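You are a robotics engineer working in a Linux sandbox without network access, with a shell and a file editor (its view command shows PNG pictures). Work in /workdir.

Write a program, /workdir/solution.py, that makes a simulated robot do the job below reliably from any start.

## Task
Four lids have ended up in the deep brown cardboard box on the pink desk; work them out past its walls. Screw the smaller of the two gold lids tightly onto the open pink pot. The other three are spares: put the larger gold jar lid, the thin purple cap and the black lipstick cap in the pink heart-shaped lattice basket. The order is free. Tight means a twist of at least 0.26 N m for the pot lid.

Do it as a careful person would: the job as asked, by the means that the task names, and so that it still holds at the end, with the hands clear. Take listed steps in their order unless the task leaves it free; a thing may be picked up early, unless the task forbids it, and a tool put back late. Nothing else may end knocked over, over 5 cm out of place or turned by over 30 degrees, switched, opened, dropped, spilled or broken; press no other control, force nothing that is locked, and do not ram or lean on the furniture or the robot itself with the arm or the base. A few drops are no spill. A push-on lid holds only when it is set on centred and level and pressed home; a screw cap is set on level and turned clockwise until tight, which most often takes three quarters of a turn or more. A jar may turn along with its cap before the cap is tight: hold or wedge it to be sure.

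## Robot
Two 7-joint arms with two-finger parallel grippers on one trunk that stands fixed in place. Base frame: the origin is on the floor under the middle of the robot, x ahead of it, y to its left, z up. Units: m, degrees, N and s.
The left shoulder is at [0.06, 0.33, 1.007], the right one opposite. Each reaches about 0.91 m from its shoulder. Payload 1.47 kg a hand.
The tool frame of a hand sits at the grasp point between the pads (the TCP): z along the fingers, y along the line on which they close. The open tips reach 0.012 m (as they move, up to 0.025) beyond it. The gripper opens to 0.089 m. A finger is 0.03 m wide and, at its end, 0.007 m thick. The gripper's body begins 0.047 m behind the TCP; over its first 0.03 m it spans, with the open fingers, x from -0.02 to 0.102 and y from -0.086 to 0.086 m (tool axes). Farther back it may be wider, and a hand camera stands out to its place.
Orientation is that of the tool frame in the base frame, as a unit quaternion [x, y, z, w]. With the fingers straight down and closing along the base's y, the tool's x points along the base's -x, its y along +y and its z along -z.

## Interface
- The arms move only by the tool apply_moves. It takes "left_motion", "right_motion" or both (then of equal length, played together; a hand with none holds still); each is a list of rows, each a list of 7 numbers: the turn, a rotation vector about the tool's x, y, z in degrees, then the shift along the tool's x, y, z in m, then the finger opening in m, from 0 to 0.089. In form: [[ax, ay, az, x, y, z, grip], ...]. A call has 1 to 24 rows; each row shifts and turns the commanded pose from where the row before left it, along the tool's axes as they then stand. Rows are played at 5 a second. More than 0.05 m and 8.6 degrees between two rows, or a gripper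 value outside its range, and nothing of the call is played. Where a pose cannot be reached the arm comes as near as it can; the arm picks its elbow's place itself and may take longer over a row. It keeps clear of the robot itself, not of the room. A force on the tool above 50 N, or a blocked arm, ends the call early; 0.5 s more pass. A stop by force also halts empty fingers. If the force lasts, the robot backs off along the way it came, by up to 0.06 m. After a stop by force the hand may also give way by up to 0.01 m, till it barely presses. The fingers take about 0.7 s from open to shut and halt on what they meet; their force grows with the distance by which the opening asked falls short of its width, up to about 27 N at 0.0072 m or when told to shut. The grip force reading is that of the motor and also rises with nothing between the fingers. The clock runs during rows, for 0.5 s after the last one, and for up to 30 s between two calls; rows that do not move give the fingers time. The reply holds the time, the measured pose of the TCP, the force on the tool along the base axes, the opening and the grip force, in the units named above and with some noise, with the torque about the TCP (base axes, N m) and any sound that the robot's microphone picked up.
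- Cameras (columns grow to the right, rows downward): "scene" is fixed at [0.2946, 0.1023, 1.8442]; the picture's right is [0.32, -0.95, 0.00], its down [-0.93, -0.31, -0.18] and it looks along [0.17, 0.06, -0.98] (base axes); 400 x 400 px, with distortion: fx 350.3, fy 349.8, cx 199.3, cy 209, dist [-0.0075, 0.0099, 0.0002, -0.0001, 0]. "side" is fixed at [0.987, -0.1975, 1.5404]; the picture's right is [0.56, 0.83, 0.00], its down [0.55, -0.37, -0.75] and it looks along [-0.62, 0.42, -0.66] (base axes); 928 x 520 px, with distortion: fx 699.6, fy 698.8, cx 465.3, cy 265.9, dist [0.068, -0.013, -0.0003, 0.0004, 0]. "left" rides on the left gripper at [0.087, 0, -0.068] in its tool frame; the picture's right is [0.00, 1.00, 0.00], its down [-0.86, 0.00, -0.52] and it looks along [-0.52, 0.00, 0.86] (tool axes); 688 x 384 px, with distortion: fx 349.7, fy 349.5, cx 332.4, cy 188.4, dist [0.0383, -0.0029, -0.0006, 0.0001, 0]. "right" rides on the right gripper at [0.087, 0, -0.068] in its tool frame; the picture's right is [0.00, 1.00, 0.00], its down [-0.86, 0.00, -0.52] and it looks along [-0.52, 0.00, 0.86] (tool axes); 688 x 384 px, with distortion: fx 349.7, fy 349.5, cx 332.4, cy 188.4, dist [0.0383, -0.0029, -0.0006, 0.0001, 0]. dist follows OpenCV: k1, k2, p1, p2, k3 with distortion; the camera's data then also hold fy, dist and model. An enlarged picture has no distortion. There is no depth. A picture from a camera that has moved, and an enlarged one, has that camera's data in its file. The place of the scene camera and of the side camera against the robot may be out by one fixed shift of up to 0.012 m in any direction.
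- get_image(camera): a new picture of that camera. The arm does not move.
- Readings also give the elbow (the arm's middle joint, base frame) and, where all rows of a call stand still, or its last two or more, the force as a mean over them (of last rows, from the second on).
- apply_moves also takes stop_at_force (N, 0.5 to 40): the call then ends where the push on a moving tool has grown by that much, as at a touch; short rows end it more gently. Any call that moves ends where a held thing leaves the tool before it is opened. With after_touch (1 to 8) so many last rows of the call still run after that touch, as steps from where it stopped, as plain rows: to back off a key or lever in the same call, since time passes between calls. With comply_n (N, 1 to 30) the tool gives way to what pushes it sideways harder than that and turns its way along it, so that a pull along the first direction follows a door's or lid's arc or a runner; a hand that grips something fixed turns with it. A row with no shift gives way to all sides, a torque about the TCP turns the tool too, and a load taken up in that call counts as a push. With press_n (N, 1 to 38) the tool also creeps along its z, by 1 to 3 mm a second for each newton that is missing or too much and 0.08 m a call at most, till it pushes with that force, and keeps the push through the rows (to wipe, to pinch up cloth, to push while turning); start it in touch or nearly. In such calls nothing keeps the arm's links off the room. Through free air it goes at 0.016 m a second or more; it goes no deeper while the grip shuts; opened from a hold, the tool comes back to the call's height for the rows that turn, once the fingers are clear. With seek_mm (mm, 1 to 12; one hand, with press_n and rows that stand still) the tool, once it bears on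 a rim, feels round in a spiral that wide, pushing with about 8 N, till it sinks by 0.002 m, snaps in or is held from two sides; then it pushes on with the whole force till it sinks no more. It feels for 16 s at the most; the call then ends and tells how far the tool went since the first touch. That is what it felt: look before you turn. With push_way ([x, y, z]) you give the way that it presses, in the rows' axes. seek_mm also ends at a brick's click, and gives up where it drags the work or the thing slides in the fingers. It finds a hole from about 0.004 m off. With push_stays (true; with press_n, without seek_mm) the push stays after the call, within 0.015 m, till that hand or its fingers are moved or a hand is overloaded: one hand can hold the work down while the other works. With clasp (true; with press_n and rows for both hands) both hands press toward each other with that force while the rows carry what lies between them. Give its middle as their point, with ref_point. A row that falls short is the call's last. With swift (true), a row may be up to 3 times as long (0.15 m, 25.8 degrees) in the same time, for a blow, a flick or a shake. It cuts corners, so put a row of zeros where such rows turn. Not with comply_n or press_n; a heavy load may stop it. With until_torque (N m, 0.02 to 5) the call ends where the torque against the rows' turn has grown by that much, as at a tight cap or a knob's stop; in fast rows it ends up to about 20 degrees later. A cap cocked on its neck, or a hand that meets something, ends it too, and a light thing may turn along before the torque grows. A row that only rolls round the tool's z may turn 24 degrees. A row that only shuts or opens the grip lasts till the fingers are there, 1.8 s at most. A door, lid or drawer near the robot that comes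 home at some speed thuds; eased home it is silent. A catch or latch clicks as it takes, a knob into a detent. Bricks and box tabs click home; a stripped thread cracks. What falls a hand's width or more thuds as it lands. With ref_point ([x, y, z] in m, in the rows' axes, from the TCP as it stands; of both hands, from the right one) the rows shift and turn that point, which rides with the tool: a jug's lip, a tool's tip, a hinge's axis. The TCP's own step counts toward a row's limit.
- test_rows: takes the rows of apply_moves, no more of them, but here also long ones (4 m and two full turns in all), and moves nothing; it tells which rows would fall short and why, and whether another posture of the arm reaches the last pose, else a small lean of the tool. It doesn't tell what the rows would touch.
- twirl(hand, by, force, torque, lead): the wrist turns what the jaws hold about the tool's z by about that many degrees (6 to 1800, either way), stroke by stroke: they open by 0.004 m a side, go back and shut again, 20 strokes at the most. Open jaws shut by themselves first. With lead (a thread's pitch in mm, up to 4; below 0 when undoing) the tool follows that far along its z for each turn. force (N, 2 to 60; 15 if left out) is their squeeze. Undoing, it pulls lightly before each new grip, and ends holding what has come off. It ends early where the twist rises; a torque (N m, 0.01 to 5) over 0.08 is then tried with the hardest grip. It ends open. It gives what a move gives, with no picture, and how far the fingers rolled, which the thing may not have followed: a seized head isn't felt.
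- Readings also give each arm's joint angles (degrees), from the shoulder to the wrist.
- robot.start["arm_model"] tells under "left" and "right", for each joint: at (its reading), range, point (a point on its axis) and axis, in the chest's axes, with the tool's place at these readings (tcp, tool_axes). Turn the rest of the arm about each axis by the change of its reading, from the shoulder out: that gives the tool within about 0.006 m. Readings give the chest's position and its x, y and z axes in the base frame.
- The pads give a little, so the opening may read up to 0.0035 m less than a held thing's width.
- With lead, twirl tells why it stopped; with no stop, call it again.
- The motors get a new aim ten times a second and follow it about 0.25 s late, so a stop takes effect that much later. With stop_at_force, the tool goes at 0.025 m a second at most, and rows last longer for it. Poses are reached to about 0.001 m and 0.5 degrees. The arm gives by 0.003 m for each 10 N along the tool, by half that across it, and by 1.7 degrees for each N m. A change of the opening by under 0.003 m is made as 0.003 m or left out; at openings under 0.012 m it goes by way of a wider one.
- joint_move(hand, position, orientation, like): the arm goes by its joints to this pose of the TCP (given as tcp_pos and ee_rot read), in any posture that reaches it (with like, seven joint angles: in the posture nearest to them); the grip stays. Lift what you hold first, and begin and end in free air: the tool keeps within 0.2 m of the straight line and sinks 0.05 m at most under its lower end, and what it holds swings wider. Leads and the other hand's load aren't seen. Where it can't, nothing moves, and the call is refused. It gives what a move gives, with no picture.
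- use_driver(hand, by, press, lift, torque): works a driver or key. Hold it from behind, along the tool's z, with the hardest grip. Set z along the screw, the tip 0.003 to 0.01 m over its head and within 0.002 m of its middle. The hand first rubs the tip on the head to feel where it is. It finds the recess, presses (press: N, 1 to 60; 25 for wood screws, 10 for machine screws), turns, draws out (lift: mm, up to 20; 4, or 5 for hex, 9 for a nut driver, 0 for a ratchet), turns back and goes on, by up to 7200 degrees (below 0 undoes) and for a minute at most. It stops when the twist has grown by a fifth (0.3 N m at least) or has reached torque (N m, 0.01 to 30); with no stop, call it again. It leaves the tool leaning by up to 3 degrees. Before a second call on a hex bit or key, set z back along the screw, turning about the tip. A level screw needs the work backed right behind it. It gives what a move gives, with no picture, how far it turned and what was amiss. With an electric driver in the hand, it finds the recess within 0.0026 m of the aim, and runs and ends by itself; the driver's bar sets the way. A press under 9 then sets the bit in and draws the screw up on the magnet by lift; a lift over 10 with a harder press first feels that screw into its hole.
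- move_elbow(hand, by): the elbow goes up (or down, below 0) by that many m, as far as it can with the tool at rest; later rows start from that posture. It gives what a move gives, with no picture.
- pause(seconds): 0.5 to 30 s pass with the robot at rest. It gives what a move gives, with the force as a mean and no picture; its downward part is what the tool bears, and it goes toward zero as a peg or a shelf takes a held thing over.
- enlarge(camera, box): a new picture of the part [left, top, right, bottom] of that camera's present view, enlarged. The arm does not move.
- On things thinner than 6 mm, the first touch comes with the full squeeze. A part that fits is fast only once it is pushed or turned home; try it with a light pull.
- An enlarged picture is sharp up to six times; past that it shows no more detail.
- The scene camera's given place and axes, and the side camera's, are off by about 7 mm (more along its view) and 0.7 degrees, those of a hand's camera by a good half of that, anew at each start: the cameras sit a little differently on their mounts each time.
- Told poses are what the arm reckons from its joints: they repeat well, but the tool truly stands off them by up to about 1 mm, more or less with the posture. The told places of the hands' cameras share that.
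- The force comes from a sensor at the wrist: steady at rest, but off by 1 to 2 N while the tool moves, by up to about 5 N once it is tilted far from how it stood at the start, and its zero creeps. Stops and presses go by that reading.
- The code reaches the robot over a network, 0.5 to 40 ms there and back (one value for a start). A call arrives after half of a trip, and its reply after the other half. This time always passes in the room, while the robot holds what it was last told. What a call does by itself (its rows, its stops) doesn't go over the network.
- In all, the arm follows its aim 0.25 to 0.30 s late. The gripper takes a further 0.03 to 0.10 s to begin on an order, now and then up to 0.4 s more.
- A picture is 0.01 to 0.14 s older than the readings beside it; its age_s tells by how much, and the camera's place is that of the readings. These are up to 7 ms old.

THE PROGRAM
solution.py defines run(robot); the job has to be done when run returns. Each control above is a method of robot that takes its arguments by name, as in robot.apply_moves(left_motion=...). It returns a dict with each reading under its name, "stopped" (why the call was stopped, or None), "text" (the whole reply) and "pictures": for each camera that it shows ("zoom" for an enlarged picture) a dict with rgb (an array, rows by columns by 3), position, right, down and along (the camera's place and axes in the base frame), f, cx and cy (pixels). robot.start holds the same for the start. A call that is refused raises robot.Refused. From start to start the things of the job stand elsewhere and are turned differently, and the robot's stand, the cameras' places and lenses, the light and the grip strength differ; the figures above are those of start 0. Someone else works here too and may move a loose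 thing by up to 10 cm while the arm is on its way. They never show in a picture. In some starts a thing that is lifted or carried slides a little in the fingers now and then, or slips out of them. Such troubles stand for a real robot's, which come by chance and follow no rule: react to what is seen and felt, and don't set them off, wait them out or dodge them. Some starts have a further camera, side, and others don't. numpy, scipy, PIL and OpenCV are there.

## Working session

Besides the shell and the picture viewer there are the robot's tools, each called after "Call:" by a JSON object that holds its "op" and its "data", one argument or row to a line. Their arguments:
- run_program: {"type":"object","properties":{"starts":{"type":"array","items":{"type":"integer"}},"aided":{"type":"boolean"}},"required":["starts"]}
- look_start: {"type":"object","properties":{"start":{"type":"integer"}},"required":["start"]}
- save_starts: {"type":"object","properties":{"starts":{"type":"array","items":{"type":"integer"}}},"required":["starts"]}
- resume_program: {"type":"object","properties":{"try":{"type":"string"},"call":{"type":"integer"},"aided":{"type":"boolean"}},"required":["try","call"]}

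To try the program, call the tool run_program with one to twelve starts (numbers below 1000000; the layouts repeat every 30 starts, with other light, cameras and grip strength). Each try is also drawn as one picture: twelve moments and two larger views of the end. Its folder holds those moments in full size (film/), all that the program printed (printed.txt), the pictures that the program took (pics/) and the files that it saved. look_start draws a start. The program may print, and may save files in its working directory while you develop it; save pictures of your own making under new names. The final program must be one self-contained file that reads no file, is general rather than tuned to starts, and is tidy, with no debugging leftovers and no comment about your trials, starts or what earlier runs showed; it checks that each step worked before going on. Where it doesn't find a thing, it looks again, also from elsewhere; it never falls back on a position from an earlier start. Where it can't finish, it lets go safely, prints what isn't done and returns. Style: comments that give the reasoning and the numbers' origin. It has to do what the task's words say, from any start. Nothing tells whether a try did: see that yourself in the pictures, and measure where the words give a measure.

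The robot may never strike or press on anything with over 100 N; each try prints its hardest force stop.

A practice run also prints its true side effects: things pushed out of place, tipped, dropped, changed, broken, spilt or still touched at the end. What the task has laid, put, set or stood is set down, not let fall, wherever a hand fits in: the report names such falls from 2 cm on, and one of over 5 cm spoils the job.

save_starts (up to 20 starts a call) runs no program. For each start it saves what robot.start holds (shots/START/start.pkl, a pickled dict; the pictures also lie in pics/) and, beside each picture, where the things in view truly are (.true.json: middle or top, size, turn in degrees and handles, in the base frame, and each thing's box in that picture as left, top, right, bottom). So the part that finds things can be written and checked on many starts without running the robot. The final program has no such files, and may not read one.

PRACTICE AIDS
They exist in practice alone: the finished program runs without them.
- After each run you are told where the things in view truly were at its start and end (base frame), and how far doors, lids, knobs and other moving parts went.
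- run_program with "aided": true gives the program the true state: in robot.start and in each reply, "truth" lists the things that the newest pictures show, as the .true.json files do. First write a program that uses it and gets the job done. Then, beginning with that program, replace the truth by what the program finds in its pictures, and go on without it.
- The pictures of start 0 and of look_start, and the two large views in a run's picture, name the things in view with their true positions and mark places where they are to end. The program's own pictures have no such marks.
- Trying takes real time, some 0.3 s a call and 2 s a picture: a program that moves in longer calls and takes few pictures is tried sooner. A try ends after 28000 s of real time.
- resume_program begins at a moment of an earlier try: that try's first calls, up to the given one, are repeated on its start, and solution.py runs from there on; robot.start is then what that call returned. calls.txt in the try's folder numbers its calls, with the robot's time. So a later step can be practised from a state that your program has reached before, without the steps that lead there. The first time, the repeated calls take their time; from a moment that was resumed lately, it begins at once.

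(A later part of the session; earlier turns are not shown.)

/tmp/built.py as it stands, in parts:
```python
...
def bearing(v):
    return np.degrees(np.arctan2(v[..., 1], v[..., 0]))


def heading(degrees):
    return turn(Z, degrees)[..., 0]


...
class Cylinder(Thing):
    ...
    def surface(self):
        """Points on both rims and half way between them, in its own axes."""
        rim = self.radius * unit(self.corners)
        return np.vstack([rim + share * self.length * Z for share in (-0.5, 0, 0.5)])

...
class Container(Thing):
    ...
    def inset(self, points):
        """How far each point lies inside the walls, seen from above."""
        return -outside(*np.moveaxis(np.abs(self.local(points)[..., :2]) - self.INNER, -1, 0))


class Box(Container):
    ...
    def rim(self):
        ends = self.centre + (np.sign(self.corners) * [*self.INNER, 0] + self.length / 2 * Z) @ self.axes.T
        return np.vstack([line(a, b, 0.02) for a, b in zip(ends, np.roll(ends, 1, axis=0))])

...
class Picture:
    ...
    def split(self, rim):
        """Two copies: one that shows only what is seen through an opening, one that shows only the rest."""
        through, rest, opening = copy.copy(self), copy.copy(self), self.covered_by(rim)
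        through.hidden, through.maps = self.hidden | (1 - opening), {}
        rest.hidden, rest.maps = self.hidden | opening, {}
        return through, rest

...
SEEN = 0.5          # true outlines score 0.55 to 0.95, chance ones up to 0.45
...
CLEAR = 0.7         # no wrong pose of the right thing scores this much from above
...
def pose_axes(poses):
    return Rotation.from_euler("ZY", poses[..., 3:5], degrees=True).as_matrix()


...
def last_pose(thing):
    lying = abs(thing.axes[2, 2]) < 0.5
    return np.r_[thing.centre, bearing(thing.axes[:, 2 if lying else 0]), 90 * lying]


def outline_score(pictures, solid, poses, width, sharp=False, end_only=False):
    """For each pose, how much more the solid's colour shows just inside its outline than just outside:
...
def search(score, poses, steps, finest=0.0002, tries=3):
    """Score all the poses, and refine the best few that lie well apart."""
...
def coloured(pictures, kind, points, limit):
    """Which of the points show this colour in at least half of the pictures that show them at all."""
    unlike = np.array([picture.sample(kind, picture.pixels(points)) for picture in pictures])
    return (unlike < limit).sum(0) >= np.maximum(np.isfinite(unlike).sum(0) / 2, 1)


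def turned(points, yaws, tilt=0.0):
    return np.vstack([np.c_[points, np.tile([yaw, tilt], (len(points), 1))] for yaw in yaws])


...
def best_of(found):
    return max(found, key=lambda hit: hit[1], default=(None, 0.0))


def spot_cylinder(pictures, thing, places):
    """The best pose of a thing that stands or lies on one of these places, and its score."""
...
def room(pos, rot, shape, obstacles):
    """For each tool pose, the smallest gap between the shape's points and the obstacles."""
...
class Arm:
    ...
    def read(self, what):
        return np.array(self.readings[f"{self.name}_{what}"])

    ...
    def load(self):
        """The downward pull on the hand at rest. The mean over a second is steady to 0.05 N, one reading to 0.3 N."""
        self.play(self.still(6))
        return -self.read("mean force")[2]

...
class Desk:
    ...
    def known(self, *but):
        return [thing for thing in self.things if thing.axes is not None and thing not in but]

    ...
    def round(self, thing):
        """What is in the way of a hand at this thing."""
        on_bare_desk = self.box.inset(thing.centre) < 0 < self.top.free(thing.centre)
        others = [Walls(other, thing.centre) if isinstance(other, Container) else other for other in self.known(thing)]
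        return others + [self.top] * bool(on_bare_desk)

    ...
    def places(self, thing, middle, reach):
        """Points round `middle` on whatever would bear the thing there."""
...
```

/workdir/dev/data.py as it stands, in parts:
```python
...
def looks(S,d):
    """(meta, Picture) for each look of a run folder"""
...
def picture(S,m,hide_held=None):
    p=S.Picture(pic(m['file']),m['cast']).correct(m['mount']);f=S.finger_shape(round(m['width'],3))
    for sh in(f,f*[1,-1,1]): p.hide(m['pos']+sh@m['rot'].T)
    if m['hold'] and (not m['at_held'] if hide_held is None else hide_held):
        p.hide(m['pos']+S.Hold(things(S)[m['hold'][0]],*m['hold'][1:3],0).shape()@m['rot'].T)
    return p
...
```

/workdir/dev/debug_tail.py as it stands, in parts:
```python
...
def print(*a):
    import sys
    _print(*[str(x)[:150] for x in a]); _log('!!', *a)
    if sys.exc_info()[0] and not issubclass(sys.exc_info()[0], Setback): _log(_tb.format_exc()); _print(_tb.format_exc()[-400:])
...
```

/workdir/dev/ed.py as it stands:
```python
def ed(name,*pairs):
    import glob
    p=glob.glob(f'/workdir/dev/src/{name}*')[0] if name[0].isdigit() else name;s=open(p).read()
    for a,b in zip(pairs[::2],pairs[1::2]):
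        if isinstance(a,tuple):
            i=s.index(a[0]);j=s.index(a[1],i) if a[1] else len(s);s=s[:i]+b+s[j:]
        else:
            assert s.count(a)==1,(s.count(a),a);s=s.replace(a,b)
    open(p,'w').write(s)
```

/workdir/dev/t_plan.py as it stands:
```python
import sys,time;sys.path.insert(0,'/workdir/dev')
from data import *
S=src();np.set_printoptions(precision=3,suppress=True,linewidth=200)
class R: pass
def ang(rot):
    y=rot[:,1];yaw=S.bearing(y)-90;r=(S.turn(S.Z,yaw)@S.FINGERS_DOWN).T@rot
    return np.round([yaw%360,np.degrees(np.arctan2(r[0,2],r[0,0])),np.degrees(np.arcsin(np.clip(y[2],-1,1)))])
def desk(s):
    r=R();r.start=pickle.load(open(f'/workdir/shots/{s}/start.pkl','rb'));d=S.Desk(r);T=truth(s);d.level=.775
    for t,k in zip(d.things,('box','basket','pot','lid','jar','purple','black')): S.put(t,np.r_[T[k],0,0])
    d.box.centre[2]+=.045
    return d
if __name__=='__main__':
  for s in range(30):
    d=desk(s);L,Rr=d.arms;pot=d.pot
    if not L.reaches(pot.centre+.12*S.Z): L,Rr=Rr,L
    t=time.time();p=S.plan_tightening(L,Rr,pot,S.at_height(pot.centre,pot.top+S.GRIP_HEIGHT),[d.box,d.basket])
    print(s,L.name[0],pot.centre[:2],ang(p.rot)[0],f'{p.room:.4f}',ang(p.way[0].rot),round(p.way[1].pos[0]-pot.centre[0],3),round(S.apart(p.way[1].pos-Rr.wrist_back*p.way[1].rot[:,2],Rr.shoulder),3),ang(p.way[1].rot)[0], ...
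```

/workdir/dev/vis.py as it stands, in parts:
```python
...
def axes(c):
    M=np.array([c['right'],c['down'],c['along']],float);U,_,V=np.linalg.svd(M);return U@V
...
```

View /workdir/dev/m.png

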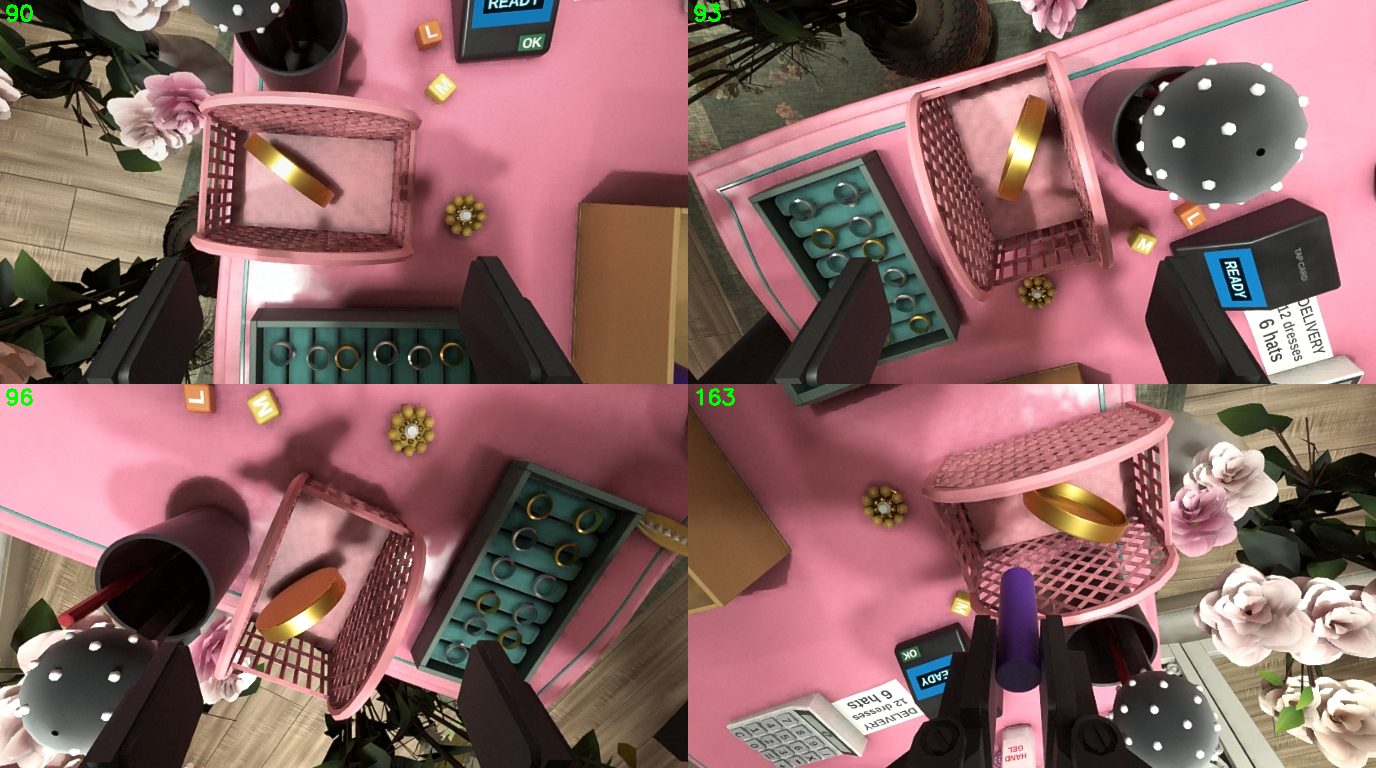

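```bash
cd /workdir; cat > dev/tilts.py <<'EOF'
import glob,pickle,os,re,numpy as np
for d in sorted(glob.glob('/workdir/runs/0[2-9]*')):
    if not os.path.exists(d+'/log.txt'): continue
    L=open(d+'/log.txt').read()
    sl=re.findall(r'!! .*: the (\w+ \w+) slipped',L); dr=len(re.findall('DROP',L))
    out={}
    if os.path.exists(d+'/looks.pkl'):
      with open(d+'/looks.pkl','rb') as f:
        while True:
            try: m=pickle.load(f)
            except Exception: break
            for k in('jar lid','pot lid'):
                t=m.get('truth',{}).get(k)
                if t and 8<t.get('tilt',0)<172 and not (m.get('hold') and m['hold'][0]==k): out.setdefault((k,int(t['tilt'])//5*5,round(t['centre'][2],2)),[]).append(m['n'])
    if sl or out: print(d[-11:],sl,dr,{k:(v[0],len(v)) for k,v in out.items()})
EOF
python3 dev/tilts.py; cat dev/x.py
```

```text
/020_start5 [] 0 {('jar lid', 30, 1.19): (109, 4), ('jar lid', 30, 1.18): (137, 4)}
/021_start0 ['lipstick cap'] 0 {}
021_start10 ['purple cap'] 0 {}
021_start20 ['pot lid'] 0 {}
022_start10 ['lipstick cap'] 0 {}
022_start13 ['jar lid', 'lipstick cap', 'lipstick cap', 'purple cap'] 3 {}
/022_start3 ['jar lid', 'lipstick cap', 'lipstick cap', 'purple cap', 'pot lid'] 3 {}
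/022_start7 ['jar lid', 'lipstick cap', 'purple cap', 'pot lid'] 4 {}
024_start10 ['purple cap', 'lipstick cap', 'lipstick cap'] 0 {('jar lid', 50, 0.81): (115, 5), ('jar lid', 10, 0.79): (155, 18)}
024_start20 ['pot lid'] 0 {('jar lid', 25, 0.82): (304, 1)}
/024_start3 ['jar lid', 'jar lid', 'jar lid'] 0 {('jar lid', 10, 0.79): (115, 38), ('jar lid', 170, 0.79): (274, 3), ('jar lid', 140, 0.81): (304, 7)}
/025_start2 ['jar lid', 'purple cap', 'purple cap', 'lipstick cap', 'lipstick cap', 'pot lid'] 6 {}
/025_start7 ['purple cap', 'purple cap', 'lipstick cap', 'lipstick cap'] 4 {}
/026_start7 ['purple cap', 'purple cap', 'lipstick cap', 'lipstick cap'] 4 {}
028_start49 ['jar lid'] 0 {}
028_start52 ['jar lid'] 0 {}
028_start53 ['jar lid'] 0 {}
031_start65 ['lipstick cap', 'lipstick cap', 'lipstick cap'] 0 {}
031_start70 ['pot lid'] 0 {('jar lid', 55, 0.82): (118, 6), ('jar lid', 50, 0.82): (165, 6)}
034_start62 ['lipstick cap', 'pot lid'] 0 {}
034_start70 [] 0 {('jar lid', 55, 0.82): (115, 6), ('jar lid', 50, 0.81): (161, 6)}
035_start14 ['lipstick cap', 'lipstick cap'] 2 {}
035_start17 ['jar lid', 'jar lid', 'lipstick cap', 'lipstick cap'] 2 {}
035_start21 ['lipstick cap', 'lipstick cap', 'lipstick cap'] 3 {}
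035_start29 ['lipstick cap', 'lipstick cap'] 2 {}
/035_start5 ['lipstick cap', 'lipstick cap'] 2 {}
/035_start6 ['lipstick cap'] 1 {}
036_start12 ['jar lid', 'purple cap', 'purple cap', 'lipstick cap', 'lipstick cap'] 4 {}
036_start19 ['purple cap', 'lipstick cap'] 2 {}
036_start29 ['lipstick cap', 'lipstick cap', 'lipstick cap'] 3 {}
/036_start3 ['purple cap', 'purple cap', 'lipstick cap', 'lipstick cap', 'lipstick cap'] 4 {}
/036_start6 ['lipstick cap', 'lipstick cap', 'lipstick cap', 'lipstick cap'] 3 {}
/036_start8 ['purple cap', 'lipstick cap', 'lipstick cap'] 3 {}
/038_start6 ['lipstick cap'] 0 {}
40_start130 [] 0 {('jar lid', 50, 0.82): (121, 6)}
040_start83 ['jar lid', 'lipstick cap'] 0 {('jar lid', 90, 0.82): (90, 48)}
_full = _run
def _run(robot):
    key = min(_MODES, key=lambda k: np.linalg.norm(np.array(k) - robot.start['left_tcp_pos']))
    mode = _MODES[key] if np.linalg.norm(np.array(key) - robot.start['left_tcp_pos']) < .003 else 'full'
    _log('mode', mode)
    global TRIES
    if mode.startswith('drop'):
        TRIES = 6
        rng = np.random.default_rng(int(robot.start['left_tcp_pos'][0] * 1e4) + int(mode[8:] or 0))
        budget = dict(zip(('jar lid', 'lipstick cap', 'purple cap', 'pot lid'), map(int, mode[4:8])))
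        play, go = Arm.play, Job.go
        def dropping(arm, rows, **options):
            if _STATE.get('going') and arm.hold and len(rows) > 6 and budget[arm.hold.thing.name] > 0:
                budget[arm.hold.thing.name] -= 1
                k = int((len(rows) - 3) * (rng.uniform(0, .4) if rng.random() < .7 else rng.uniform(.4, .85)))
                _log('> DROP', arm.hold.thing.name, k, len(rows)); w = min(arm.hold.width + .008, .089)
                rows = rows[:k] + [r[:6] + [w] for r in rows[k:k + 2]] + [[0] * 6 + [w]] * 2 + arm.still(5)
                rows = rows
                for first in range(0, len(rows), 24): arm.readings.update(arm.robot.apply_moves(**{arm.name + '_motion': rows[first:first + 24]}))
                return arm.check_hold()
            return play(arm, rows, **options)
        def going(job, *a, **k):
            _STATE['going'] = True
            try: return go(job, *a, **k)
            finally: _STATE['going'] = False
        Arm.play, Job.go = dropping, going
        Job.run_down = Job.tighten = lambda *a: None
        return _full(robot)
    if mode == 'full': return _full(robot)
    job = Job(robot); desk = job.desk
    if mode.startswith('hold'):
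        global _POT; _POT = {'A': np.array([.35, .038]), 'B': np.array([.407, -.239]), 'C': np.array([.391, -.141]), 'D': np.array([.462, .146])}[mode[4]]
        return _hold(job, mode)
    job.begin()
    put(desk.basket, np.r_[desk.box.centre[:2] + [.093, .367], desk.level, 0, 0])
    if mode == 'flip':
        def flip():
            arm = desk.other(desk.basket_arm); desk.locate(arm, desk.pot_lid); job.pick(arm, desk.pot_lid, (0, 0, 0))
            job.turn_over(arm); job.put_back(desk.other(arm)); desk.pot_lid.upturned = None
        job.attempt('flip', flip)
    if mode == 'loose':
        run_down = job.run_down
        def skip(arm):
            job.run_down = run_down; job.turned = 1; job.withdraw(arm)
        job.run_down = skip
    if mode == 'off':
        hover = job.hover
        def trial(arm, thing, planner):
            plan = hover(arm, thing, planner)
            if thing is desk.pot:
                thing.centre = thing.centre + [.004, .003, 0]; arm.hold.offset = arm.hold.offset + [0, 0, -.005]
            return plan
        job.hover = trial
    if mode.startswith('tilt'):
        hover2 = job.hover
        def trial2(arm, thing, planner):
            plan = hover2(arm, thing, planner)
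            if thing is desk.pot and not _STATE.get('tilted'):
                _STATE['tilted'] = True; plan.rot = plan.rot @ turn(Y, float(mode[4:]))
            return plan
        job.hover = trial2
    job.attempt('pot', job.close_pot)

def _hold(job, mode):
    desk = job.desk; pot = desk.pot; desk.level = .775; rng = np.random.default_rng(1)
    box, places = {'holdA': ((.52, .02), [(.35, .038), (.376, -.036), (.354, .15), (.35, .038), (.36, -.12), (.35, -.05), (.45, -.17), (.38, .17)]),
                   'holdB': ((.57, -.08), [(.407, -.239), (.413, -.103), (.40, -.18), (.39, .05), (.47, -.28), (.44, .1), (.52, .1), (.407, -.239)]),
                   'holdC': ((.57, -.03), [(.391, -.141), (.404, .113), (.42, -.016), (.39, 0), (.45, .15), (.45, -.22), (.42, .105), (.391, -.141)]),
                   'holdD': ((.62, .02), [(.462, .146), (.443, .133), (.473, -.037), (.45, -.1), (.5, .19), (.52, -.17), (.6, -.17), (.443, .133)])}[mode]
    put(desk.box, np.r_[box, .82, 0, 0]); put(desk.basket, np.r_[box[0] + .093, box[1] + .367, .775, 0, 0])
    up = .03 * Z
    for place in places:
        put(pot, np.r_[place, .797, 0, 0]); _log('> PLACE', place)
        turner, holder = desk.arms
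        turner.failed, holder.failed = [], []
        try:
            turner.park()
            holder.travel(at_height(pot.centre, 1.005), hand_rotation(bearing(pot.centre - holder.shoulder) - 180 + rng.uniform(-140, 140)), 1.005); holder.park()
            plan = plan_tightening(turner, holder, pot, at_height(pot.centre, pot.top + GRIP_HEIGHT), desk.known(pot))
            lifted, holding = plan.way; out = -holding.rot[:, 2]
            job.go(turner, plan.pos + up + .01 * Z, plan.rot)
            job.stand_by(holder, holding if apart(holding.pos + .15 * out, _POT) > .12 else Plan(holding.pos + up, holding.rot))
            turner.glide(lifted.pos + up, lifted.rot)
            holder.glide(holding.pos + up, holding.rot)
            _log('   off', np.linalg.norm(holder.pos - holding.pos - up), angle_between(holder.rot, holding.rot))
            for arm, rows in ((turner, [[0, 0, 40, 0, 0, 0, .06]]), (holder, holder.rows([(holding.pos, holding.rot)]))): arm.robot.test_rows(**{arm.name + '_motion': rows})
            holder.glide(holding.pos + .12 * out + up, holding.rot)
            turner.glide(plan.pos + up + .01 * Z, plan.rot)
            holder.park()
        except Setback as e: print(place, e); holder.park()
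```

```bash
cd /workdir; cp -r dev/src dev/src_before_tilt; cat dev/marg.py; cat dev/data.py | head -40; cat dev/t_ghost.py | head -40
```

```text
import sys,glob,re,collections,numpy as np
for d in sorted(sum([glob.glob(f'/workdir/runs/{int(a):03d}_*') for a in sys.argv[1:]],[])):
    L=open(d+'/log.txt').read().split('\n');i0=next(i for i,l in enumerate(L) if l.startswith('> stow'));best=collections.defaultdict(list);cur={};wrong=[]
    def flush():
        for k,(s,e) in cur.items():
            best[k].append(s)
            if s>(.3 if k=='basket' else .5) and e>4: wrong.append(f'{k[:4]}:{s}/{e:.0f}')
        cur.clear()
    for l in L[i0:]:
        if ' image ' in l: flush()
        m=re.match(r'   see (.*?) (\[.*?\]|None) score (\S+) (ERR \[(.*?)\])?',l)
        if m:
            e=np.hypot(*map(float,m[5].split()[:2])) if m[5] else -1
            if float(m[3])>cur.get(m[1],(-9,))[0]: cur[m[1]]=(float(m[3]),e)
    flush()
    print(d[-7:],sum(' image ' in l for l in L),' '.join(f'{k[:5]} {min(v):.2f}/{np.median(v):.2f}' for k,v in sorted(best.items()) if k!='box'),wrong,L[-2])
import glob,json,cv2,numpy as np,pickle,os,sys,types
def src(*names):
    m=types.ModuleType('s');sys.modules['s']=m
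    txt='\n'.join(open(f).read() for f in sorted(glob.glob('/workdir/dev/src/*.py')) if not names or any(n in f for n in names))
    open('/tmp/built.py','w').write(txt)
    exec(compile(txt,'/tmp/built.py','exec'),m.__dict__);return m
def pic(f):
    c=json.load(open(f[:-4]+'.json'));c['rgb']=cv2.imread(f)[:,:,::-1].copy();return c
RUNS=sorted(glob.glob('/workdir/runs/01[45]_start*'),key=lambda d:int(d.split('start')[-1]))
def views(d,cam): return [pic(f) for f in sorted(glob.glob(f'{d}/pics/*_{cam}.png')) if not os.path.basename(f).startswith('000')]
def truth(s):
    T={}
    for f in glob.glob(f'/workdir/shots/{s%30}/pics/*.true.json'):
        for t in json.load(open(f))['things']: T[t['name']]=np.array(t.get('centre',t.get('top')))
    box=T['marker cap']-[-.045,.06,0];box[2]=.775
    o=lambda x,y,z:box+[x,y,z]
    return dict(box=box,basket=o(.093,.367,0),jar=o(.025,.05,.011),lid=o(.03,-.06,.011),black=o(-.035,0,.025),purple=o(-.045,.06,.0335),pot=T['rose balm pot'])
def plane(p,o,u,v,n,m,res):
    a,b=np.meshgrid((np.arange(n)-n/2)*res,(np.arange(m)-m/2)*res)
    uv=p.pixels(np.array(o)+a[...,None]*np.array(u)+b[...,None]*np.array(v)).astype(np.float32)
    im=cv2.remap(p.rgb[:,:,::-1].copy(),uv[...,0],uv[...,1],cv2.INTER_CUBIC)
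    k=int(round(.01/res))
    for i in range(n//2%k,n,k):
        for j in range(m//2%k,m,k): im[j-1:j+1,i-1:i+1]=(0,255,0)
    cv2.drawMarker(im,(n//2,m//2),(255,0,0),0,15)
    return im
def calibrated(S,d,cam):
    E=pickle.load(open('/workdir/dev/E.pkl','rb'));out=[]
    for v in views(d,cam):
        p=S.Picture(v);place,axes=p.told;rot=axes@S.CAMERA_AXES.T;pos=place-rot@S.CAMERA_PLACE
        p.correct(E[d,cam])
        for side in(1,-1): p.hide(pos+(S.finger_shape(.089)*[1,side,1])@rot.T)
        out.append(p)
    return out
def looks(S,d):
    """(meta, Picture) for each look of a run folder"""
    from pm import files
    F=files(d);out=[]
    with open(d+'/looks.pkl','rb') as f:
        while True:
import sys,time;sys.path.insert(0,'/workdir/dev')
from t_plan import *
from multiprocessing import Pool
def one(dd):
    s=int(dd.split('start')[-1]);L=looks(S,dd);d=desk(s%30);out=[]
    rest=[m for m in L if np.any(m['mount']) and m['file']];last={}
    for m in rest:
        for t in d.things[2:]:
            if true(m,t.name) is not None: last[t.name]=true(m,t.name)
        if m['hold'] or m['pos'][2]<.98: continue
        p=picture(S,m);d.level=m['level'];d.lid_on_pot=m['lid_on_pot']
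        for t in d.things: t.centre,t.axes=m['things'][t.name]
        mid=p.on_level([p.middle],d.level+.045)[0];through,r=p.split(d.box.rim())
        for base,pp in((d.box,through),(d.basket,r)):
            if base.axes is None or S.apart(mid,base.centre)>.13: continue
            for t in d.things[3:]:
                if t.name not in last or (t is d.pot_lid and base is d.basket): continue
                pl=d.places(t,mid,.3);pl=pl[base.inset(pl)>0];pose,score=S.spot_cylinder([pp],t,pl)
                out.append(dict(run=dd,n=m['n'],base=base.name,thing=t.name,there=bool(base.inset(last[t.name])>0),score=score,pose=pose,err=999 if pose is None else S.apart(pose,last[t.name])*1e3))
    return out
if __name__=='__main__':
    D=[d for a in sys.argv[1:] for d in sorted(glob.glob('/workdir/runs/'+a)) if os.path.exists(d+'/looks.pkl')]
    with Pool(2) as P: R=sum(P.map(one,D,1),[])
    pickle.dump(R,open('/tmp/ghost.pkl','wb'))
    for b in('box','basket'):
        for t in('jar lid','pot lid','purple cap','lipstick cap'):
            r=[x for x in R if x['base']==b and x['thing']==t]
            T=[x['score'] for x in r if x['there'] and x['err']<6];W=[x['score'] for x in r if x['there'] and x['err']>=6];F=[x['score'] for x in r if not x['there']]
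            if r: print(b,t,'true',len(T),np.percentile(T or [0],[0,10,50]),'wrong',len(W),np.sort(W)[-3:],'absent',len(F),np.sort(F)[-5:])
```

```bash
cd /workdir; python3 - <<'EOF'
import sys;sys.path.insert(0,'dev')
from ed import ed
ed('15','''        return abs(self.axes[2, 2]) < 0.5

''','''        return not self.flat and abs(self.axes[2, 2]) < 0.5

    @property
    def tilted(self):
        """Whether a lid has fallen against a wall or onto its edge."""
        return self.flat and abs(self.axes[2, 2]) < 0.97

''')
ed('25',('def last_pose','def outline_score'),'''def last_pose(thing):
    x, y, z = thing.axes.T
    return np.r_[thing.centre, bearing(y) - 90, np.degrees(np.arctan2(-x[2], z[2]))]


''','def spot_again(','''def spot_tilted(picture, lid, places, containers):
    """The best pose of a lid that stands on its edge on one of these places or leans on a wall, and its score."""
    upper_rim = lid.radius * heading(np.arange(120, 241, 20)) - lid.length / 2 * Z

    def resting(poses):
        tilt = np.radians(poses[..., 4])
        rise = lid.radius * np.abs(np.sin(tilt)) + lid.length / 2 * np.abs(np.cos(tilt))
        return poses + np.multiply.outer(rise, [0, 0, 1, 0, 0])

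    def score(poses, width):
        poses = resting(poses)
        off_wall = room(poses[:, :3], pose_axes(poses), upper_rim, containers) * (np.abs(poses[:, 4] - 90) > 5)
        return outline_score([picture], lid, poses, width) - 25 * np.maximum(off_wall - 0.003, 0)

    poses = np.vstack([turned(places, range(0, 360, 20), tilt) for tilt in (30, 50, 70, 90)])
    poses = poses[coloured([picture], "gold", resting(poses)[:, :3], 0.6)]
    pose, best = best_of(search(score, poses, [0.003, 0.003, 0, 8, 8], 0.0005))
    return (None if pose is None else resting(pose)), best


def spot_again(''')
EOF
sed -n 40,70p dev/data.py
cat > dev/t_tilt.py <<'EOF'
import sys,time;sys.path.insert(0,'/workdir/dev')
from t_plan import *
from multiprocessing import Pool
def one(dd):
    s=int(dd.split('start')[-1]);L=looks(S,dd);d=desk(s%30);out=[]
    rest=[m for m in L if np.any(m['mount']) and m['file']];last={}
    for m in rest:
        for k in ('jar lid','pot lid'):
            if k in m['truth']: last[k]=m['truth'][k]
        p=picture(S,m);d.level=m['level'];d.lid_on_pot=m['lid_on_pot']
        for t in d.things: t.centre,t.axes=m['things'][t.name]
        ray=p.axes[:,2];mid=p.place+ray*(d.level+.045-p.place[2])/ray[2];through,r=p.split(d.box.rim())
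        C=[c for c in (d.box,d.basket) if c.axes is not None]
        for t in (d.jar_lid,d.pot_lid):
            if t.name not in last or (m['hold'] and m['hold'][0]==t.name): continue
            if (m['n']+len(t.name))%int(STRIDE): continue
            T=last[t.name];pl=d.places(t,mid,.15);pl=pl[(pl[:,2]<d.level+.005)&(np.max([c.inset(pl) for c in C],axis=0)>-.05)]
            inb=d.box.inset(pl)>0
            t0=time.time()
            for pp,q,where in((through,pl[inb],'in'),(r,pl[~inb],'out')):
                if not len(q): continue
                pose,score=S.spot_tilted(pp,t,q,C);fp,fs=S.spot_cylinder([pp],t,q)
                if pose is not None: out.append(dict(run=dd,n=m['n'],where=where,thing=t.name,true=(T['centre'],T['tilt'],T['yaw']),score=score,pose=pose,flat=fs,ferr=-1 if fp is None else np.linalg.norm(fp[:3]-T['centre'])*1e3,err=np.linalg.norm(pose[:3]-T['centre'])*1e3,cpu=time.time()-t0,hold=bool(m['hold'])))
    return out
def show(x): print(x['run'][-11:],x['n'],x['where'],x['thing'],x['true'],x['pose'],f"s{x['score']:.2f} e{x['err']:.0f} flat{x['flat']:.2f} e{x['ferr']:.0f} cpu{x['cpu']:.1f}",'H'*x['hold'])
STRIDE=sys.argv[1]
if __name__=='__main__':
    D=[d for a in sys.argv[2:] for d in sorted(glob.glob('/workdir/runs/'+a)) if os.path.exists(d+'/looks.pkl')]
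    with Pool(2) as P: R=sum(P.map(one,D,1),[])
    pickle.dump(R,open('/tmp/tilt.pkl','wb'))
    print(len(R),'TILTED')
    tl=lambda x:15<x['true'][1]<165
    for x in R:
        if tl(x) and x['err']<40: show(x)
    print('FALSE')
    for x in sorted([x for x in R if not(tl(x) and x['err']<40) and x['score']>x['flat']],key=lambda x:-x['score'])[:25]: show(x)
EOF
export OMP_NUM_THREADS=1; time python3 dev/t_tilt.py 1 040_start83 040_start130
```

```text
        while True:
            try: m=pickle.load(f)
            except EOFError: break
            out.append(m);m['file']=F.get(m['n']);m['dir']=d
    return out
def picture(S,m,hide_held=None):
    p=S.Picture(pic(m['file']),m['cast']).correct(m['mount']);f=S.finger_shape(round(m['width'],3))
    for sh in(f,f*[1,-1,1]): p.hide(m['pos']+sh@m['rot'].T)
    if m['hold'] and (not m['at_held'] if hide_held is None else hide_held):
        p.hide(m['pos']+S.Hold(things(S)[m['hold'][0]],*m['hold'][1:3],0).shape()@m['rot'].T)
    return p
def things(S):
    return {t.name:t for t in [S.Cylinder("pot","white",.06,.044,.047),S.Cylinder("pot lid","gold",.061,.014),S.Cylinder("jar lid","gold",.082,.014),S.Cylinder("lipstick cap","black",.022,.042),S.Cylinder("purple cap","purple",.016,.059),S.Box(),S.Basket()]}
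NAMES={'pot':'rose balm pot','purple cap':'marker cap','basket':'lattice basket','box':'open mailing box'}
def true(m,name):
    t=m['truth'].get(NAMES.get(name,name));return None if t is None else np.array(t.get('centre',t.get('top')))

_src0=src
def src(*a,**k):
    S=_src0(*a,**k)
    def on_level(self,pixels,z):
        rays=self.own_rays(pixels)@self.axes.T
        return self.place+rays*((z-self.place[2])/rays[:,2:])
    S.Picture.on_level=on_level
    return S
273 TILTED
040_start83 90 out jar lid ([0.721, 0.404, 0.82], 90, -124.0) [  0.72    0.405   0.82  146.     85.   ] s0.97 e2 flat0.17 e39 cpu0.4 
040_start83 93 out jar lid ([0.721, 0.404, 0.82], 90, -124.0) [  0.72    0.404   0.82  325.     91.   ] s0.98 e1 flat0.18 e35 cpu0.4 
040_start83 96 out jar lid ([0.721, 0.404, 0.82], 90, -124.0) [  0.721   0.404   0.82  146.     90.   ] s0.90 e1 flat0.34 e40 cpu0.5 
040_start83 105 out jar lid ([0.721, 0.404, 0.82], 90, -124.0) [  0.721   0.405   0.82  326.     94.   ] s0.97 e1 flat0.15 e36 cpu0.4 
040_start83 108 out jar lid ([0.721, 0.404, 0.82], 90, -124.0) [  0.721   0.404   0.82  146.     91.   ] s0.98 e0 flat0.30 e39 cpu0.4 
040_start83 111 out jar lid ([0.721, 0.404, 0.82], 90, -124.0) [  0.721   0.404   0.82  326.     90.   ] s0.83 e1 flat0.36 e42 cpu0.7 
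040_start83 114 out jar lid ([0.721, 0.404, 0.82], 90, -124.0) [  0.718   0.406   0.82  325.     94.   ] s0.88 e3 flat0.33 e303 cpu0.6 
040_start83 163 out jar lid ([0.721, 0.404, 0.82], 90, -124.0) [  0.722   0.404   0.82  328.     87.   ] s0.90 e1 flat0.33 e37 cpu0.5 H
040_start83 168 out jar lid ([0.725, 0.41, 0.82], 90, -125.0) [  0.726   0.41    0.82  150.     93.   ] s0.88 e1 flat0.53 e45 cpu0.6 H
040_start83 173 out jar lid ([0.725, 0.41, 0.82], 90, -125.0) [  0.725   0.409   0.82  328.     87.   ] s0.92 e1 flat0.38 e45 cpu0.5 H
040_start83 198 out jar lid ([0.725, 0.41, 0.82], 90, -125.0) [  0.726   0.41    0.82  148.     93.   ] s0.90 e1 flat0.48 e45 cpu0.4 H
040_start83 203 out jar lid ([0.725, 0.41, 0.82], 90, -125.0) [  0.726   0.41    0.82  328.     87.   ] s0.91 e1 flat0.35 e46 cpu0.4 H
040_start83 213 out jar lid ([0.725, 0.41, 0.82], 90, -125.0) [  0.723   0.412   0.82  145.     86.   ] s0.95 e3 flat0.21 e40 cpu0.4 
040_start83 227 out jar lid ([0.725, 0.41, 0.82], 90, -125.0) [  0.725   0.41    0.82  327.     88.   ] s0.99 e1 flat0.36 e47 cpu0.6 H
040_start83 232 out jar lid ([0.725, 0.41, 0.82], 90, -125.0) [  0.725   0.409   0.82  146.     91.   ] s0.99 e1 flat0.41 e35 cpu0.5 H
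040_start83 237 out jar lid ([0.725, 0.41, 0.82], 90, -125.0) [  0.726   0.41    0.82  149.     93.   ] s0.90 e1 flat0.35 e40 cpu0.5 H
040_start83 264 out jar lid ([0.725, 0.41, 0.82], 90, -125.0) [  0.721   0.411   0.82  328.     95.   ] s0.88 e4 flat0.19 e41 cpu0.5 
040_start83 267 out jar lid ([0.725, 0.41, 0.82], 90, -125.0) [  0.725   0.41    0.82  326.     90.   ] s0.98 e1 flat0.19 e42 cpu0.3 
040_start83 270 out jar lid ([0.725, 0.41, 0.82], 90, -125.0) [  0.723   0.41    0.82  326.     94.   ] s0.96 e2 flat0.16 e45 cpu0.3 
040_start83 280 out jar lid ([0.725, 0.41, 0.82], 90, -125.0) [  0.725   0.41    0.82  145.     92.   ] s0.97 e0 flat0.44 e41 cpu0.4 H
040_start83 285 out jar lid ([0.725, 0.41, 0.82], 90, -125.0) [  0.726   0.41    0.82  327.     88.   ] s0.95 e1 flat0.34 e47 cpu0.5 H
040_start83 290 out jar lid ([0.725, 0.41, 0.82], 90, -125.0) [  0.726   0.41    0.82  147.     94.   ] s0.88 e1 flat0.33 e46 cpu0.5 H
040_start83 303 out jar lid ([0.726, 0.41, 0.82], 90, -125.0) [  0.725   0.411   0.82  326.     90.   ] s0.98 e1 flat0.20 e84 cpu0.5 
040_start83 306 out jar lid ([0.726, 0.41, 0.82], 90, -125.0) [  0.724   0.41    0.82  326.     93.   ] s0.96 e2 flat0.16 e46 cpu0.3 
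040_start83 316 out jar lid ([0.726, 0.41, 0.82], 90, -125.0) [  0.725   0.409   0.82  322.     92.   ] s0.71 e1 flat0.56 e55 cpu0.4 H
040_start83 325 out jar lid ([0.711, 0.402, 0.82], 90, -127.0) [  0.709   0.402   0.82  142.     85.   ] s0.93 e2 flat0.17 e35 cpu0.4 H
040_start83 328 out jar lid ([0.711, 0.402, 0.82], 90, -127.0) [  0.712   0.401   0.82  325.     86.   ] s0.74 e1 flat0.59 e50 cpu0.5 H
40_start130 121 out jar lid ([0.825, 0.2, 0.816], 52, 77.0) [  0.826   0.201   0.816 174.     54.   ] s0.99 e1 flat0.61 e30 cpu0.6 
40_start130 158 out jar lid ([0.825, 0.2, 0.816], 52, 77.0) [ 0.862  0.205  0.805 17.    37.   ] s0.74 e39 flat0.50 e49 cpu0.6 H
FALSE
40_start130 218 out jar lid ([0.813, 0.208, 0.786], 0, 89.0) [  0.814   0.21    0.799 286.     19.   ] s0.99 e13 flat0.93 e1 cpu0.6 
040_start83 328 out pot lid ([0.65, -0.04, 0.786], 0, -90.0) [  0.724   0.41    0.81  151.     87.   ] s0.94 e456 flat0.53 e455 cpu0.4 H
40_start130 215 out jar lid ([0.813, 0.208, 0.786], 0, 89.0) [  0.813   0.209   0.788 143.     -3.   ] s0.94 e2 flat0.93 e1 cpu0.7 
040_start83 303 out pot lid ([0.65, -0.04, 0.786], 0, -90.0) [  0.735   0.422   0.81  325.     93.   ] s0.93 e471 flat0.35 e437 cpu0.4 
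040_start83 155 in pot lid ([0.65, -0.04, 0.786], 0, -90.0) [ 0.654 -0.02   0.81  94.    87.   ] s0.93 e31 flat0.80 e1 cpu2.6 
040_start83 267 out pot lid ([0.65, -0.04, 0.786], 0, -90.0) [  0.734   0.423   0.81  327.     93.   ] s0.93 e471 flat0.25 e474 cpu0.3 
040_start83 93 out pot lid ([0.65, -0.04, 0.786], 0, -90.0) [  0.726   0.411   0.81  325.     94.   ] s0.93 e458 flat0.28 e441 cpu0.3 
040_start83 105 out pot lid ([0.65, -0.04, 0.786], 0, -90.0) [  0.718   0.397   0.81  142.     95.   ] s0.92 e443 flat0.28 e469 cpu0.3 
040_start83 350 out jar lid ([0.713, 0.409, 0.786], 180, -124.0) [  0.712   0.408   0.786 102.      0.   ] s0.92 e1 flat0.92 e2 cpu0.6 
040_start83 108 out pot lid ([0.65, -0.04, 0.786], 0, -90.0) [  0.726   0.408   0.81  325.     95.   ] s0.92 e455 flat0.37 e437 cpu0.4 
040_start83 316 out pot lid ([0.65, -0.04, 0.786], 0, -90.0) [  0.744   0.416   0.805 305.     45.   ] s0.91 e466 flat0.52 e470 cpu0.4 H
040_start83 90 out pot lid ([0.65, -0.04, 0.786], 0, -90.0) [  0.716   0.396   0.81  324.     86.   ] s0.91 e441 flat0.31 e476 cpu0.3 
040_start83 280 out pot lid ([0.65, -0.04, 0.786], 0, -90.0) [  0.736   0.416   0.81  155.     82.   ] s0.90 e465 flat0.39 e447 cpu0.4 H
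040_start83 306 out pot lid ([0.65, -0.04, 0.786], 0, -90.0) [  0.721   0.405   0.81  325.     95.   ] s0.90 e452 flat0.27 e486 cpu0.3 
040_start83 270 out pot lid ([0.65, -0.04, 0.786], 0, -90.0) [  0.722   0.404   0.81  323.     85.   ] s0.89 e450 flat0.31 e486 cpu0.3 
040_start83 203 out pot lid ([0.65, -0.04, 0.786], 0, -90.0) [  0.736   0.42    0.81  148.     82.   ] s0.89 e468 flat0.39 e489 cpu0.3 H
040_start83 213 out pot lid ([0.65, -0.04, 0.786], 0, -90.0) [  0.716   0.406   0.809 326.     92.   ] s0.89 e451 flat0.35 e485 cpu0.3 
040_start83 163 out pot lid ([0.65, -0.04, 0.786], 0, -90.0) [  0.731   0.412   0.81  147.     80.   ] s0.88 e460 flat0.42 e467 cpu0.4 H
040_start83 290 out pot lid ([0.65, -0.04, 0.786], 0, -90.0) [  0.734   0.416   0.81  150.     82.   ] s0.87 e465 flat0.39 e475 cpu0.5 H
040_start83 285 out pot lid ([0.65, -0.04, 0.786], 0, -90.0) [  0.726   0.405   0.81  327.     95.   ] s0.86 e452 flat0.42 e488 cpu0.4 H
040_start83 325 out pot lid ([0.65, -0.04, 0.786], 0, -90.0) [  0.716   0.41    0.81  144.     93.   ] s0.86 e455 flat0.27 e469 cpu0.3 H
040_start83 337 out jar lid ([0.712, 0.408, 0.786], 180, -124.0) [  0.711   0.408   0.79  119.      6.   ] s0.86 e4 flat0.84 e1 cpu0.7 H
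040_start83 173 out pot lid ([0.65, -0.04, 0.786], 0, -90.0) [  0.733   0.415   0.81  148.     80.   ] s0.85 e463 flat0.45 e471 cpu0.5 H
040_start83 264 out pot lid ([0.65, -0.04, 0.786], 0, -90.0) [  0.727   0.425   0.81  145.     86.   ] s0.84 e472 flat0.37 e445 cpu0.4 
040_start83 198 out pot lid ([0.65, -0.04, 0.786], 0, -90.0) [  0.733   0.413   0.81  152.     79.   ] s0.84 e462 flat0.49 e466 cpu0.4 H
real	3m14.689s
user	4m50.702s
sys	0m1.893s
```

```bash
cd /workdir; python3 - <<'EOF'
import sys;sys.path.insert(0,'dev')
from ed import ed
ed('50','''    def in_basket(self, points):''','''    def containers(self):
        return [thing for thing in self.known() if isinstance(thing, Container)]

    def in_basket(self, points):''',
'''            elif base is self.pot or base.flat and base.radius > thing.radius and thing is not self.pot:
''','''            elif base is self.pot or base.flat and not base.tilted and base.width > thing.width and thing is not self.pot:
''',
'''        return fresh if fresh[1] > max(SEEN, score + 0.05) else (pose, score)
''','''        if thing.flat and fresh[1] < CLEAR:
            inside = self.box.inset(places) > 0
            rival = best_of([self.spot_fallen(through, thing, places[inside]),
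                             self.spot_fallen(rest, thing, places[~inside])])
            if rival[1] > max(TILT_SEEN, fresh[1] + 0.2):
                fresh = rival
        return fresh if fresh[1] > max(SEEN, score + 0.05) else (pose, score)

    def spot_fallen(self, picture, lid, places):
        """A lid that has slipped may end up tilted in or at a container. The other lid could pass for that."""
        for other in {self.jar_lid, self.pot_lid} & set(self.known(lid)):
            picture = picture.split(other.centre + other.surface() @ other.axes.T)[1]
        near = np.max([base.inset(places) for base in self.containers()], axis=0) > -0.05
        return spot_tilted(picture, lid, places[near & (places[:, 2] < self.level + 0.005)], self.containers())
''',
'''[base.centre for base in self.known() if isinstance(base, Container)]''','''[base.centre for base in self.containers()]''')
ed('25','''BASKET_SEEN =''','''TILT_SEEN = 0.75    # a lid that is free to tilt fits more gold patches, and its true outline scores 0.8 to 1
BASKET_SEEN =''')
EOF
cat > dev/t_tilt.py <<'EOF'
import sys,time;sys.path.insert(0,'/workdir/dev')
from t_plan import *
from multiprocessing import Pool
def one(dd):
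    s=int(dd.split('start')[-1]);L=looks(S,dd);d=desk(s%30);out=[]
    rest=[m for m in L if np.any(m['mount']) and m['file']];last={}
    for m in rest:
        for k in ('jar lid','pot lid'):
            if k in m['truth']: last[k]=m['truth'][k]
        p=picture(S,m);d.level=m['level'];d.lid_on_pot=m['lid_on_pot']
        for t in d.things: t.centre,t.axes=m['things'][t.name]
        ray=p.axes[:,2];mid=p.place+ray*(d.level+.045-p.place[2])/ray[2];through,r=p.split(d.box.rim())
        for t in (d.jar_lid,d.pot_lid):
            if t.name not in last or (m['hold'] and m['hold'][0]==t.name): continue
            if (m['n']+len(t.name))%int(STRIDE): continue
            T=last[t.name];pl=d.places(t,mid,.2);inb=d.box.inset(pl)>0
            t0=time.time()
            for pp,q,where in((through,pl[inb],'in'),(r,pl[~inb],'out')):
                if not len(q): continue
                fp,fs=S.spot_cylinder([pp],t,q[np.max([c.inset(q) for c in d.containers()],axis=0)>-.05])
                if fs>S.CLEAR: continue
                pose,score=d.spot_fallen(pp,t,q)
                if pose is not None: out.append(dict(run=dd,n=m['n'],where=where,thing=t.name,true=(T['centre'],T['tilt'],T['yaw']),score=score,pose=pose,flat=fs,ferr=-1 if fp is None else np.linalg.norm(fp[:3]-T['centre'])*1e3,err=np.linalg.norm(pose[:3]-T['centre'])*1e3,cpu=time.time()-t0,hold=bool(m['hold'])))
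    return out
def show(x): print(x['run'][-11:],x['n'],x['where'],x['thing'],x['true'],x['pose'],f"s{x['score']:.2f} e{x['err']:.0f} flat{x['flat']:.2f} e{x['ferr']:.0f} cpu{x['cpu']:.1f}",'H'*x['hold'])
STRIDE=sys.argv[1]
if __name__=='__main__':
    D=[d for a in sys.argv[2:] for d in sorted(glob.glob('/workdir/runs/'+a)) if os.path.exists(d+'/looks.pkl')]
    with Pool(2) as P: R=sum(P.map(one,D,1),[])
    pickle.dump(R,open('/tmp/tilt.pkl','wb'))
    print(len(R),'TILTED')
    tl=lambda x:15<x['true'][1]<165
    for x in [x for x in R if tl(x) and x['err']<40][:15]: show(x)
    print('FALSE')
    for x in sorted([x for x in R if not(tl(x) and x['err']<40) and x['score']>x['flat']+.1],key=lambda x:-x['score'])[:25]: show(x)
EOF
export OMP_NUM_THREADS=1; time timeout 560 python3 dev/t_tilt.py 1 '040_start8[24589]' '040_start9[12]' '034_start[67][02]'
```

```text
570 TILTED
034_start70 115 out jar lid ([0.826, 0.2, 0.816], 55, 75.0) [  0.827   0.201   0.816 165.     55.   ] s0.99 e1 flat0.52 e31 cpu0.8 
034_start70 161 out jar lid ([0.821, 0.204, 0.815], 52, 98.0) [  0.822   0.205   0.815 204.     53.   ] s0.99 e1 flat0.56 e31 cpu0.9 
034_start70 189 out jar lid ([0.821, 0.204, 0.815], 52, 98.0) [ 0.808  0.188  0.817 48.    57.   ] s0.69 e21 flat0.18 e281 cpu2.3 
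034_start70 198 out jar lid ([0.821, 0.204, 0.815], 52, 98.0) [  0.837   0.202   0.799 212.     20.   ] s0.71 e22 flat0.57 e49 cpu0.8 H
FALSE
034_start70 198 out pot lid ([0.75, -0.24, 0.786], 0, -90.0) [  0.854   0.19    0.806 331.     73.   ] s0.87 e443 flat0.57 e443 cpu0.5 H
034_start62 65 in jar lid ([0.595, 0.02, 0.786], 0, -90.0) [ 0.618  0.018  0.819 83.    65.   ] s0.85 e40 flat0.46 e1 cpu3.1 
040_start84 66 in jar lid ([0.595, 0.02, 0.786], 0, -90.0) [ 0.622  0.017  0.82  80.    68.   ] s0.82 e43 flat0.55 e2 cpu3.0 
034_start70 151 out pot lid ([0.75, -0.24, 0.786], 0, -90.0) [ 0.859  0.219  0.806 32.    72.   ] s0.81 e472 flat0.56 e469 cpu0.7 H
034_start70 211 out pot lid ([0.75, -0.24, 0.786], 0, -90.0) [  0.798   0.182   0.809 234.     95.   ] s0.80 e426 flat0.49 e433 cpu0.4 
034_start70 63 out pot lid ([0.75, -0.24, 0.786], 0, -90.0) [  0.818  -0.071   0.807 257.     86.   ] s0.80 e184 flat0.52 e172 cpu0.6 
034_start70 214 out pot lid ([0.75, -0.24, 0.786], 0, -90.0) [  0.796   0.201   0.809 232.     93.   ] s0.79 e444 flat0.63 e454 cpu0.3 
034_start62 65 out pot lid ([0.6, -0.09, 0.786], 0, -90.0) [ 0.621  0.115  0.803 85.    55.   ] s0.78 e207 flat0.52 e198 cpu0.5 
040_start84 66 out pot lid ([0.6, -0.09, 0.786], 0, -90.0) [ 0.623  0.116  0.804 89.    55.   ] s0.77 e208 flat0.51 e198 cpu0.5 
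040_start85 97 out jar lid ([0.664, 0.353, 0.786], 0, 64.0) [  0.664   0.352   0.81  112.     39.   ] s0.77 e24 flat0.64 e2 cpu0.7 
040_start88 66 out pot lid ([0.65, -0.14, 0.786], 0, -90.0) [ 0.675  0.065  0.805 90.    56.   ] s0.77 e207 flat0.52 e196 cpu0.6 
034_start62 163 out pot lid ([0.6, -0.09, 0.786], 0, -90.0) [ 0.769  0.415  0.806 93.    88.   ] s0.76 e533 flat0.54 e447 cpu0.4 
040_start91 135 out jar lid ([0.712, 0.35, 0.786], 0, 77.0) [  0.715   0.347   0.82  181.     93.   ] s0.76 e34 flat0.55 e1 cpu0.6 H
034_start70 222 out pot lid ([0.75, -0.24, 0.786], 0, -90.0) [  0.773  -0.327   0.803 271.     55.   ] s0.75 e91 flat0.52 e82 cpu0.6 
034_start70 63 out jar lid ([0.745, -0.13, 0.786], 0, -90.0) [ 0.797 -0.071  0.818 79.    99.   ] s0.75 e85 flat0.48 e134 cpu0.7 
040_start88 125 out pot lid ([0.65, -0.14, 0.786], 0, -90.0) [ 0.709  0.063  0.804 90.    59.   ] s0.75 e212 flat0.52 e204 cpu0.6 
040_start85 66 out pot lid ([0.6, -0.09, 0.786], 0, -90.0) [ 0.619  0.113  0.803 89.    57.   ] s0.74 e205 flat0.51 e194 cpu0.4 
040_start84 63 out pot lid ([0.6, -0.09, 0.786], 0, -90.0) [ 0.647  0.099  0.806 88.    66.   ] s0.74 e195 flat0.52 e182 cpu0.5 
040_start84 79 out pot lid ([0.6, -0.09, 0.786], 0, -90.0) [ 0.637  0.108  0.806 88.    60.   ] s0.74 e203 flat0.51 e192 cpu1.8 
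040_start92 103 out pot lid ([0.6, -0.09, 0.786], 0, -90.0) [ 0.66   0.096  0.806 91.    72.   ] s0.74 e197 flat0.50 e201 cpu0.5 
040_start88 100 out pot lid ([0.65, -0.14, 0.786], 0, -90.0) [ 0.71   0.047  0.805 90.    72.   ] s0.73 e197 flat0.50 e188 cpu0.6 
040_start82 112 out jar lid ([0.664, 0.305, 0.786], 0, 64.0) [  0.666   0.308   0.821 181.     93.   ] s0.73 e35 flat0.58 e2 cpu1.0 H
040_start91 169 out jar lid ([0.712, 0.35, 0.786], 0, 77.0) [  0.521  -0.149   0.817 182.     73.   ] s0.73 e535 flat0.08 e568 cpu3.2 
040_start91 166 out pot lid ([0.629, -0.071, 0.786], 0, -91.0) [  0.536  -0.163   0.806 271.     67.   ] s0.73 e132 flat0.51 e130 cpu0.6 
040_start84 79 out jar lid ([0.608, 0.005, 0.786], 0, -90.0) [ 0.657  0.068  0.817 -1.    85.   ] s0.73 e86 flat0.23 e94 cpu0.4 
real	4m57.709s
user	9m14.536s
sys	0m6.222s
```

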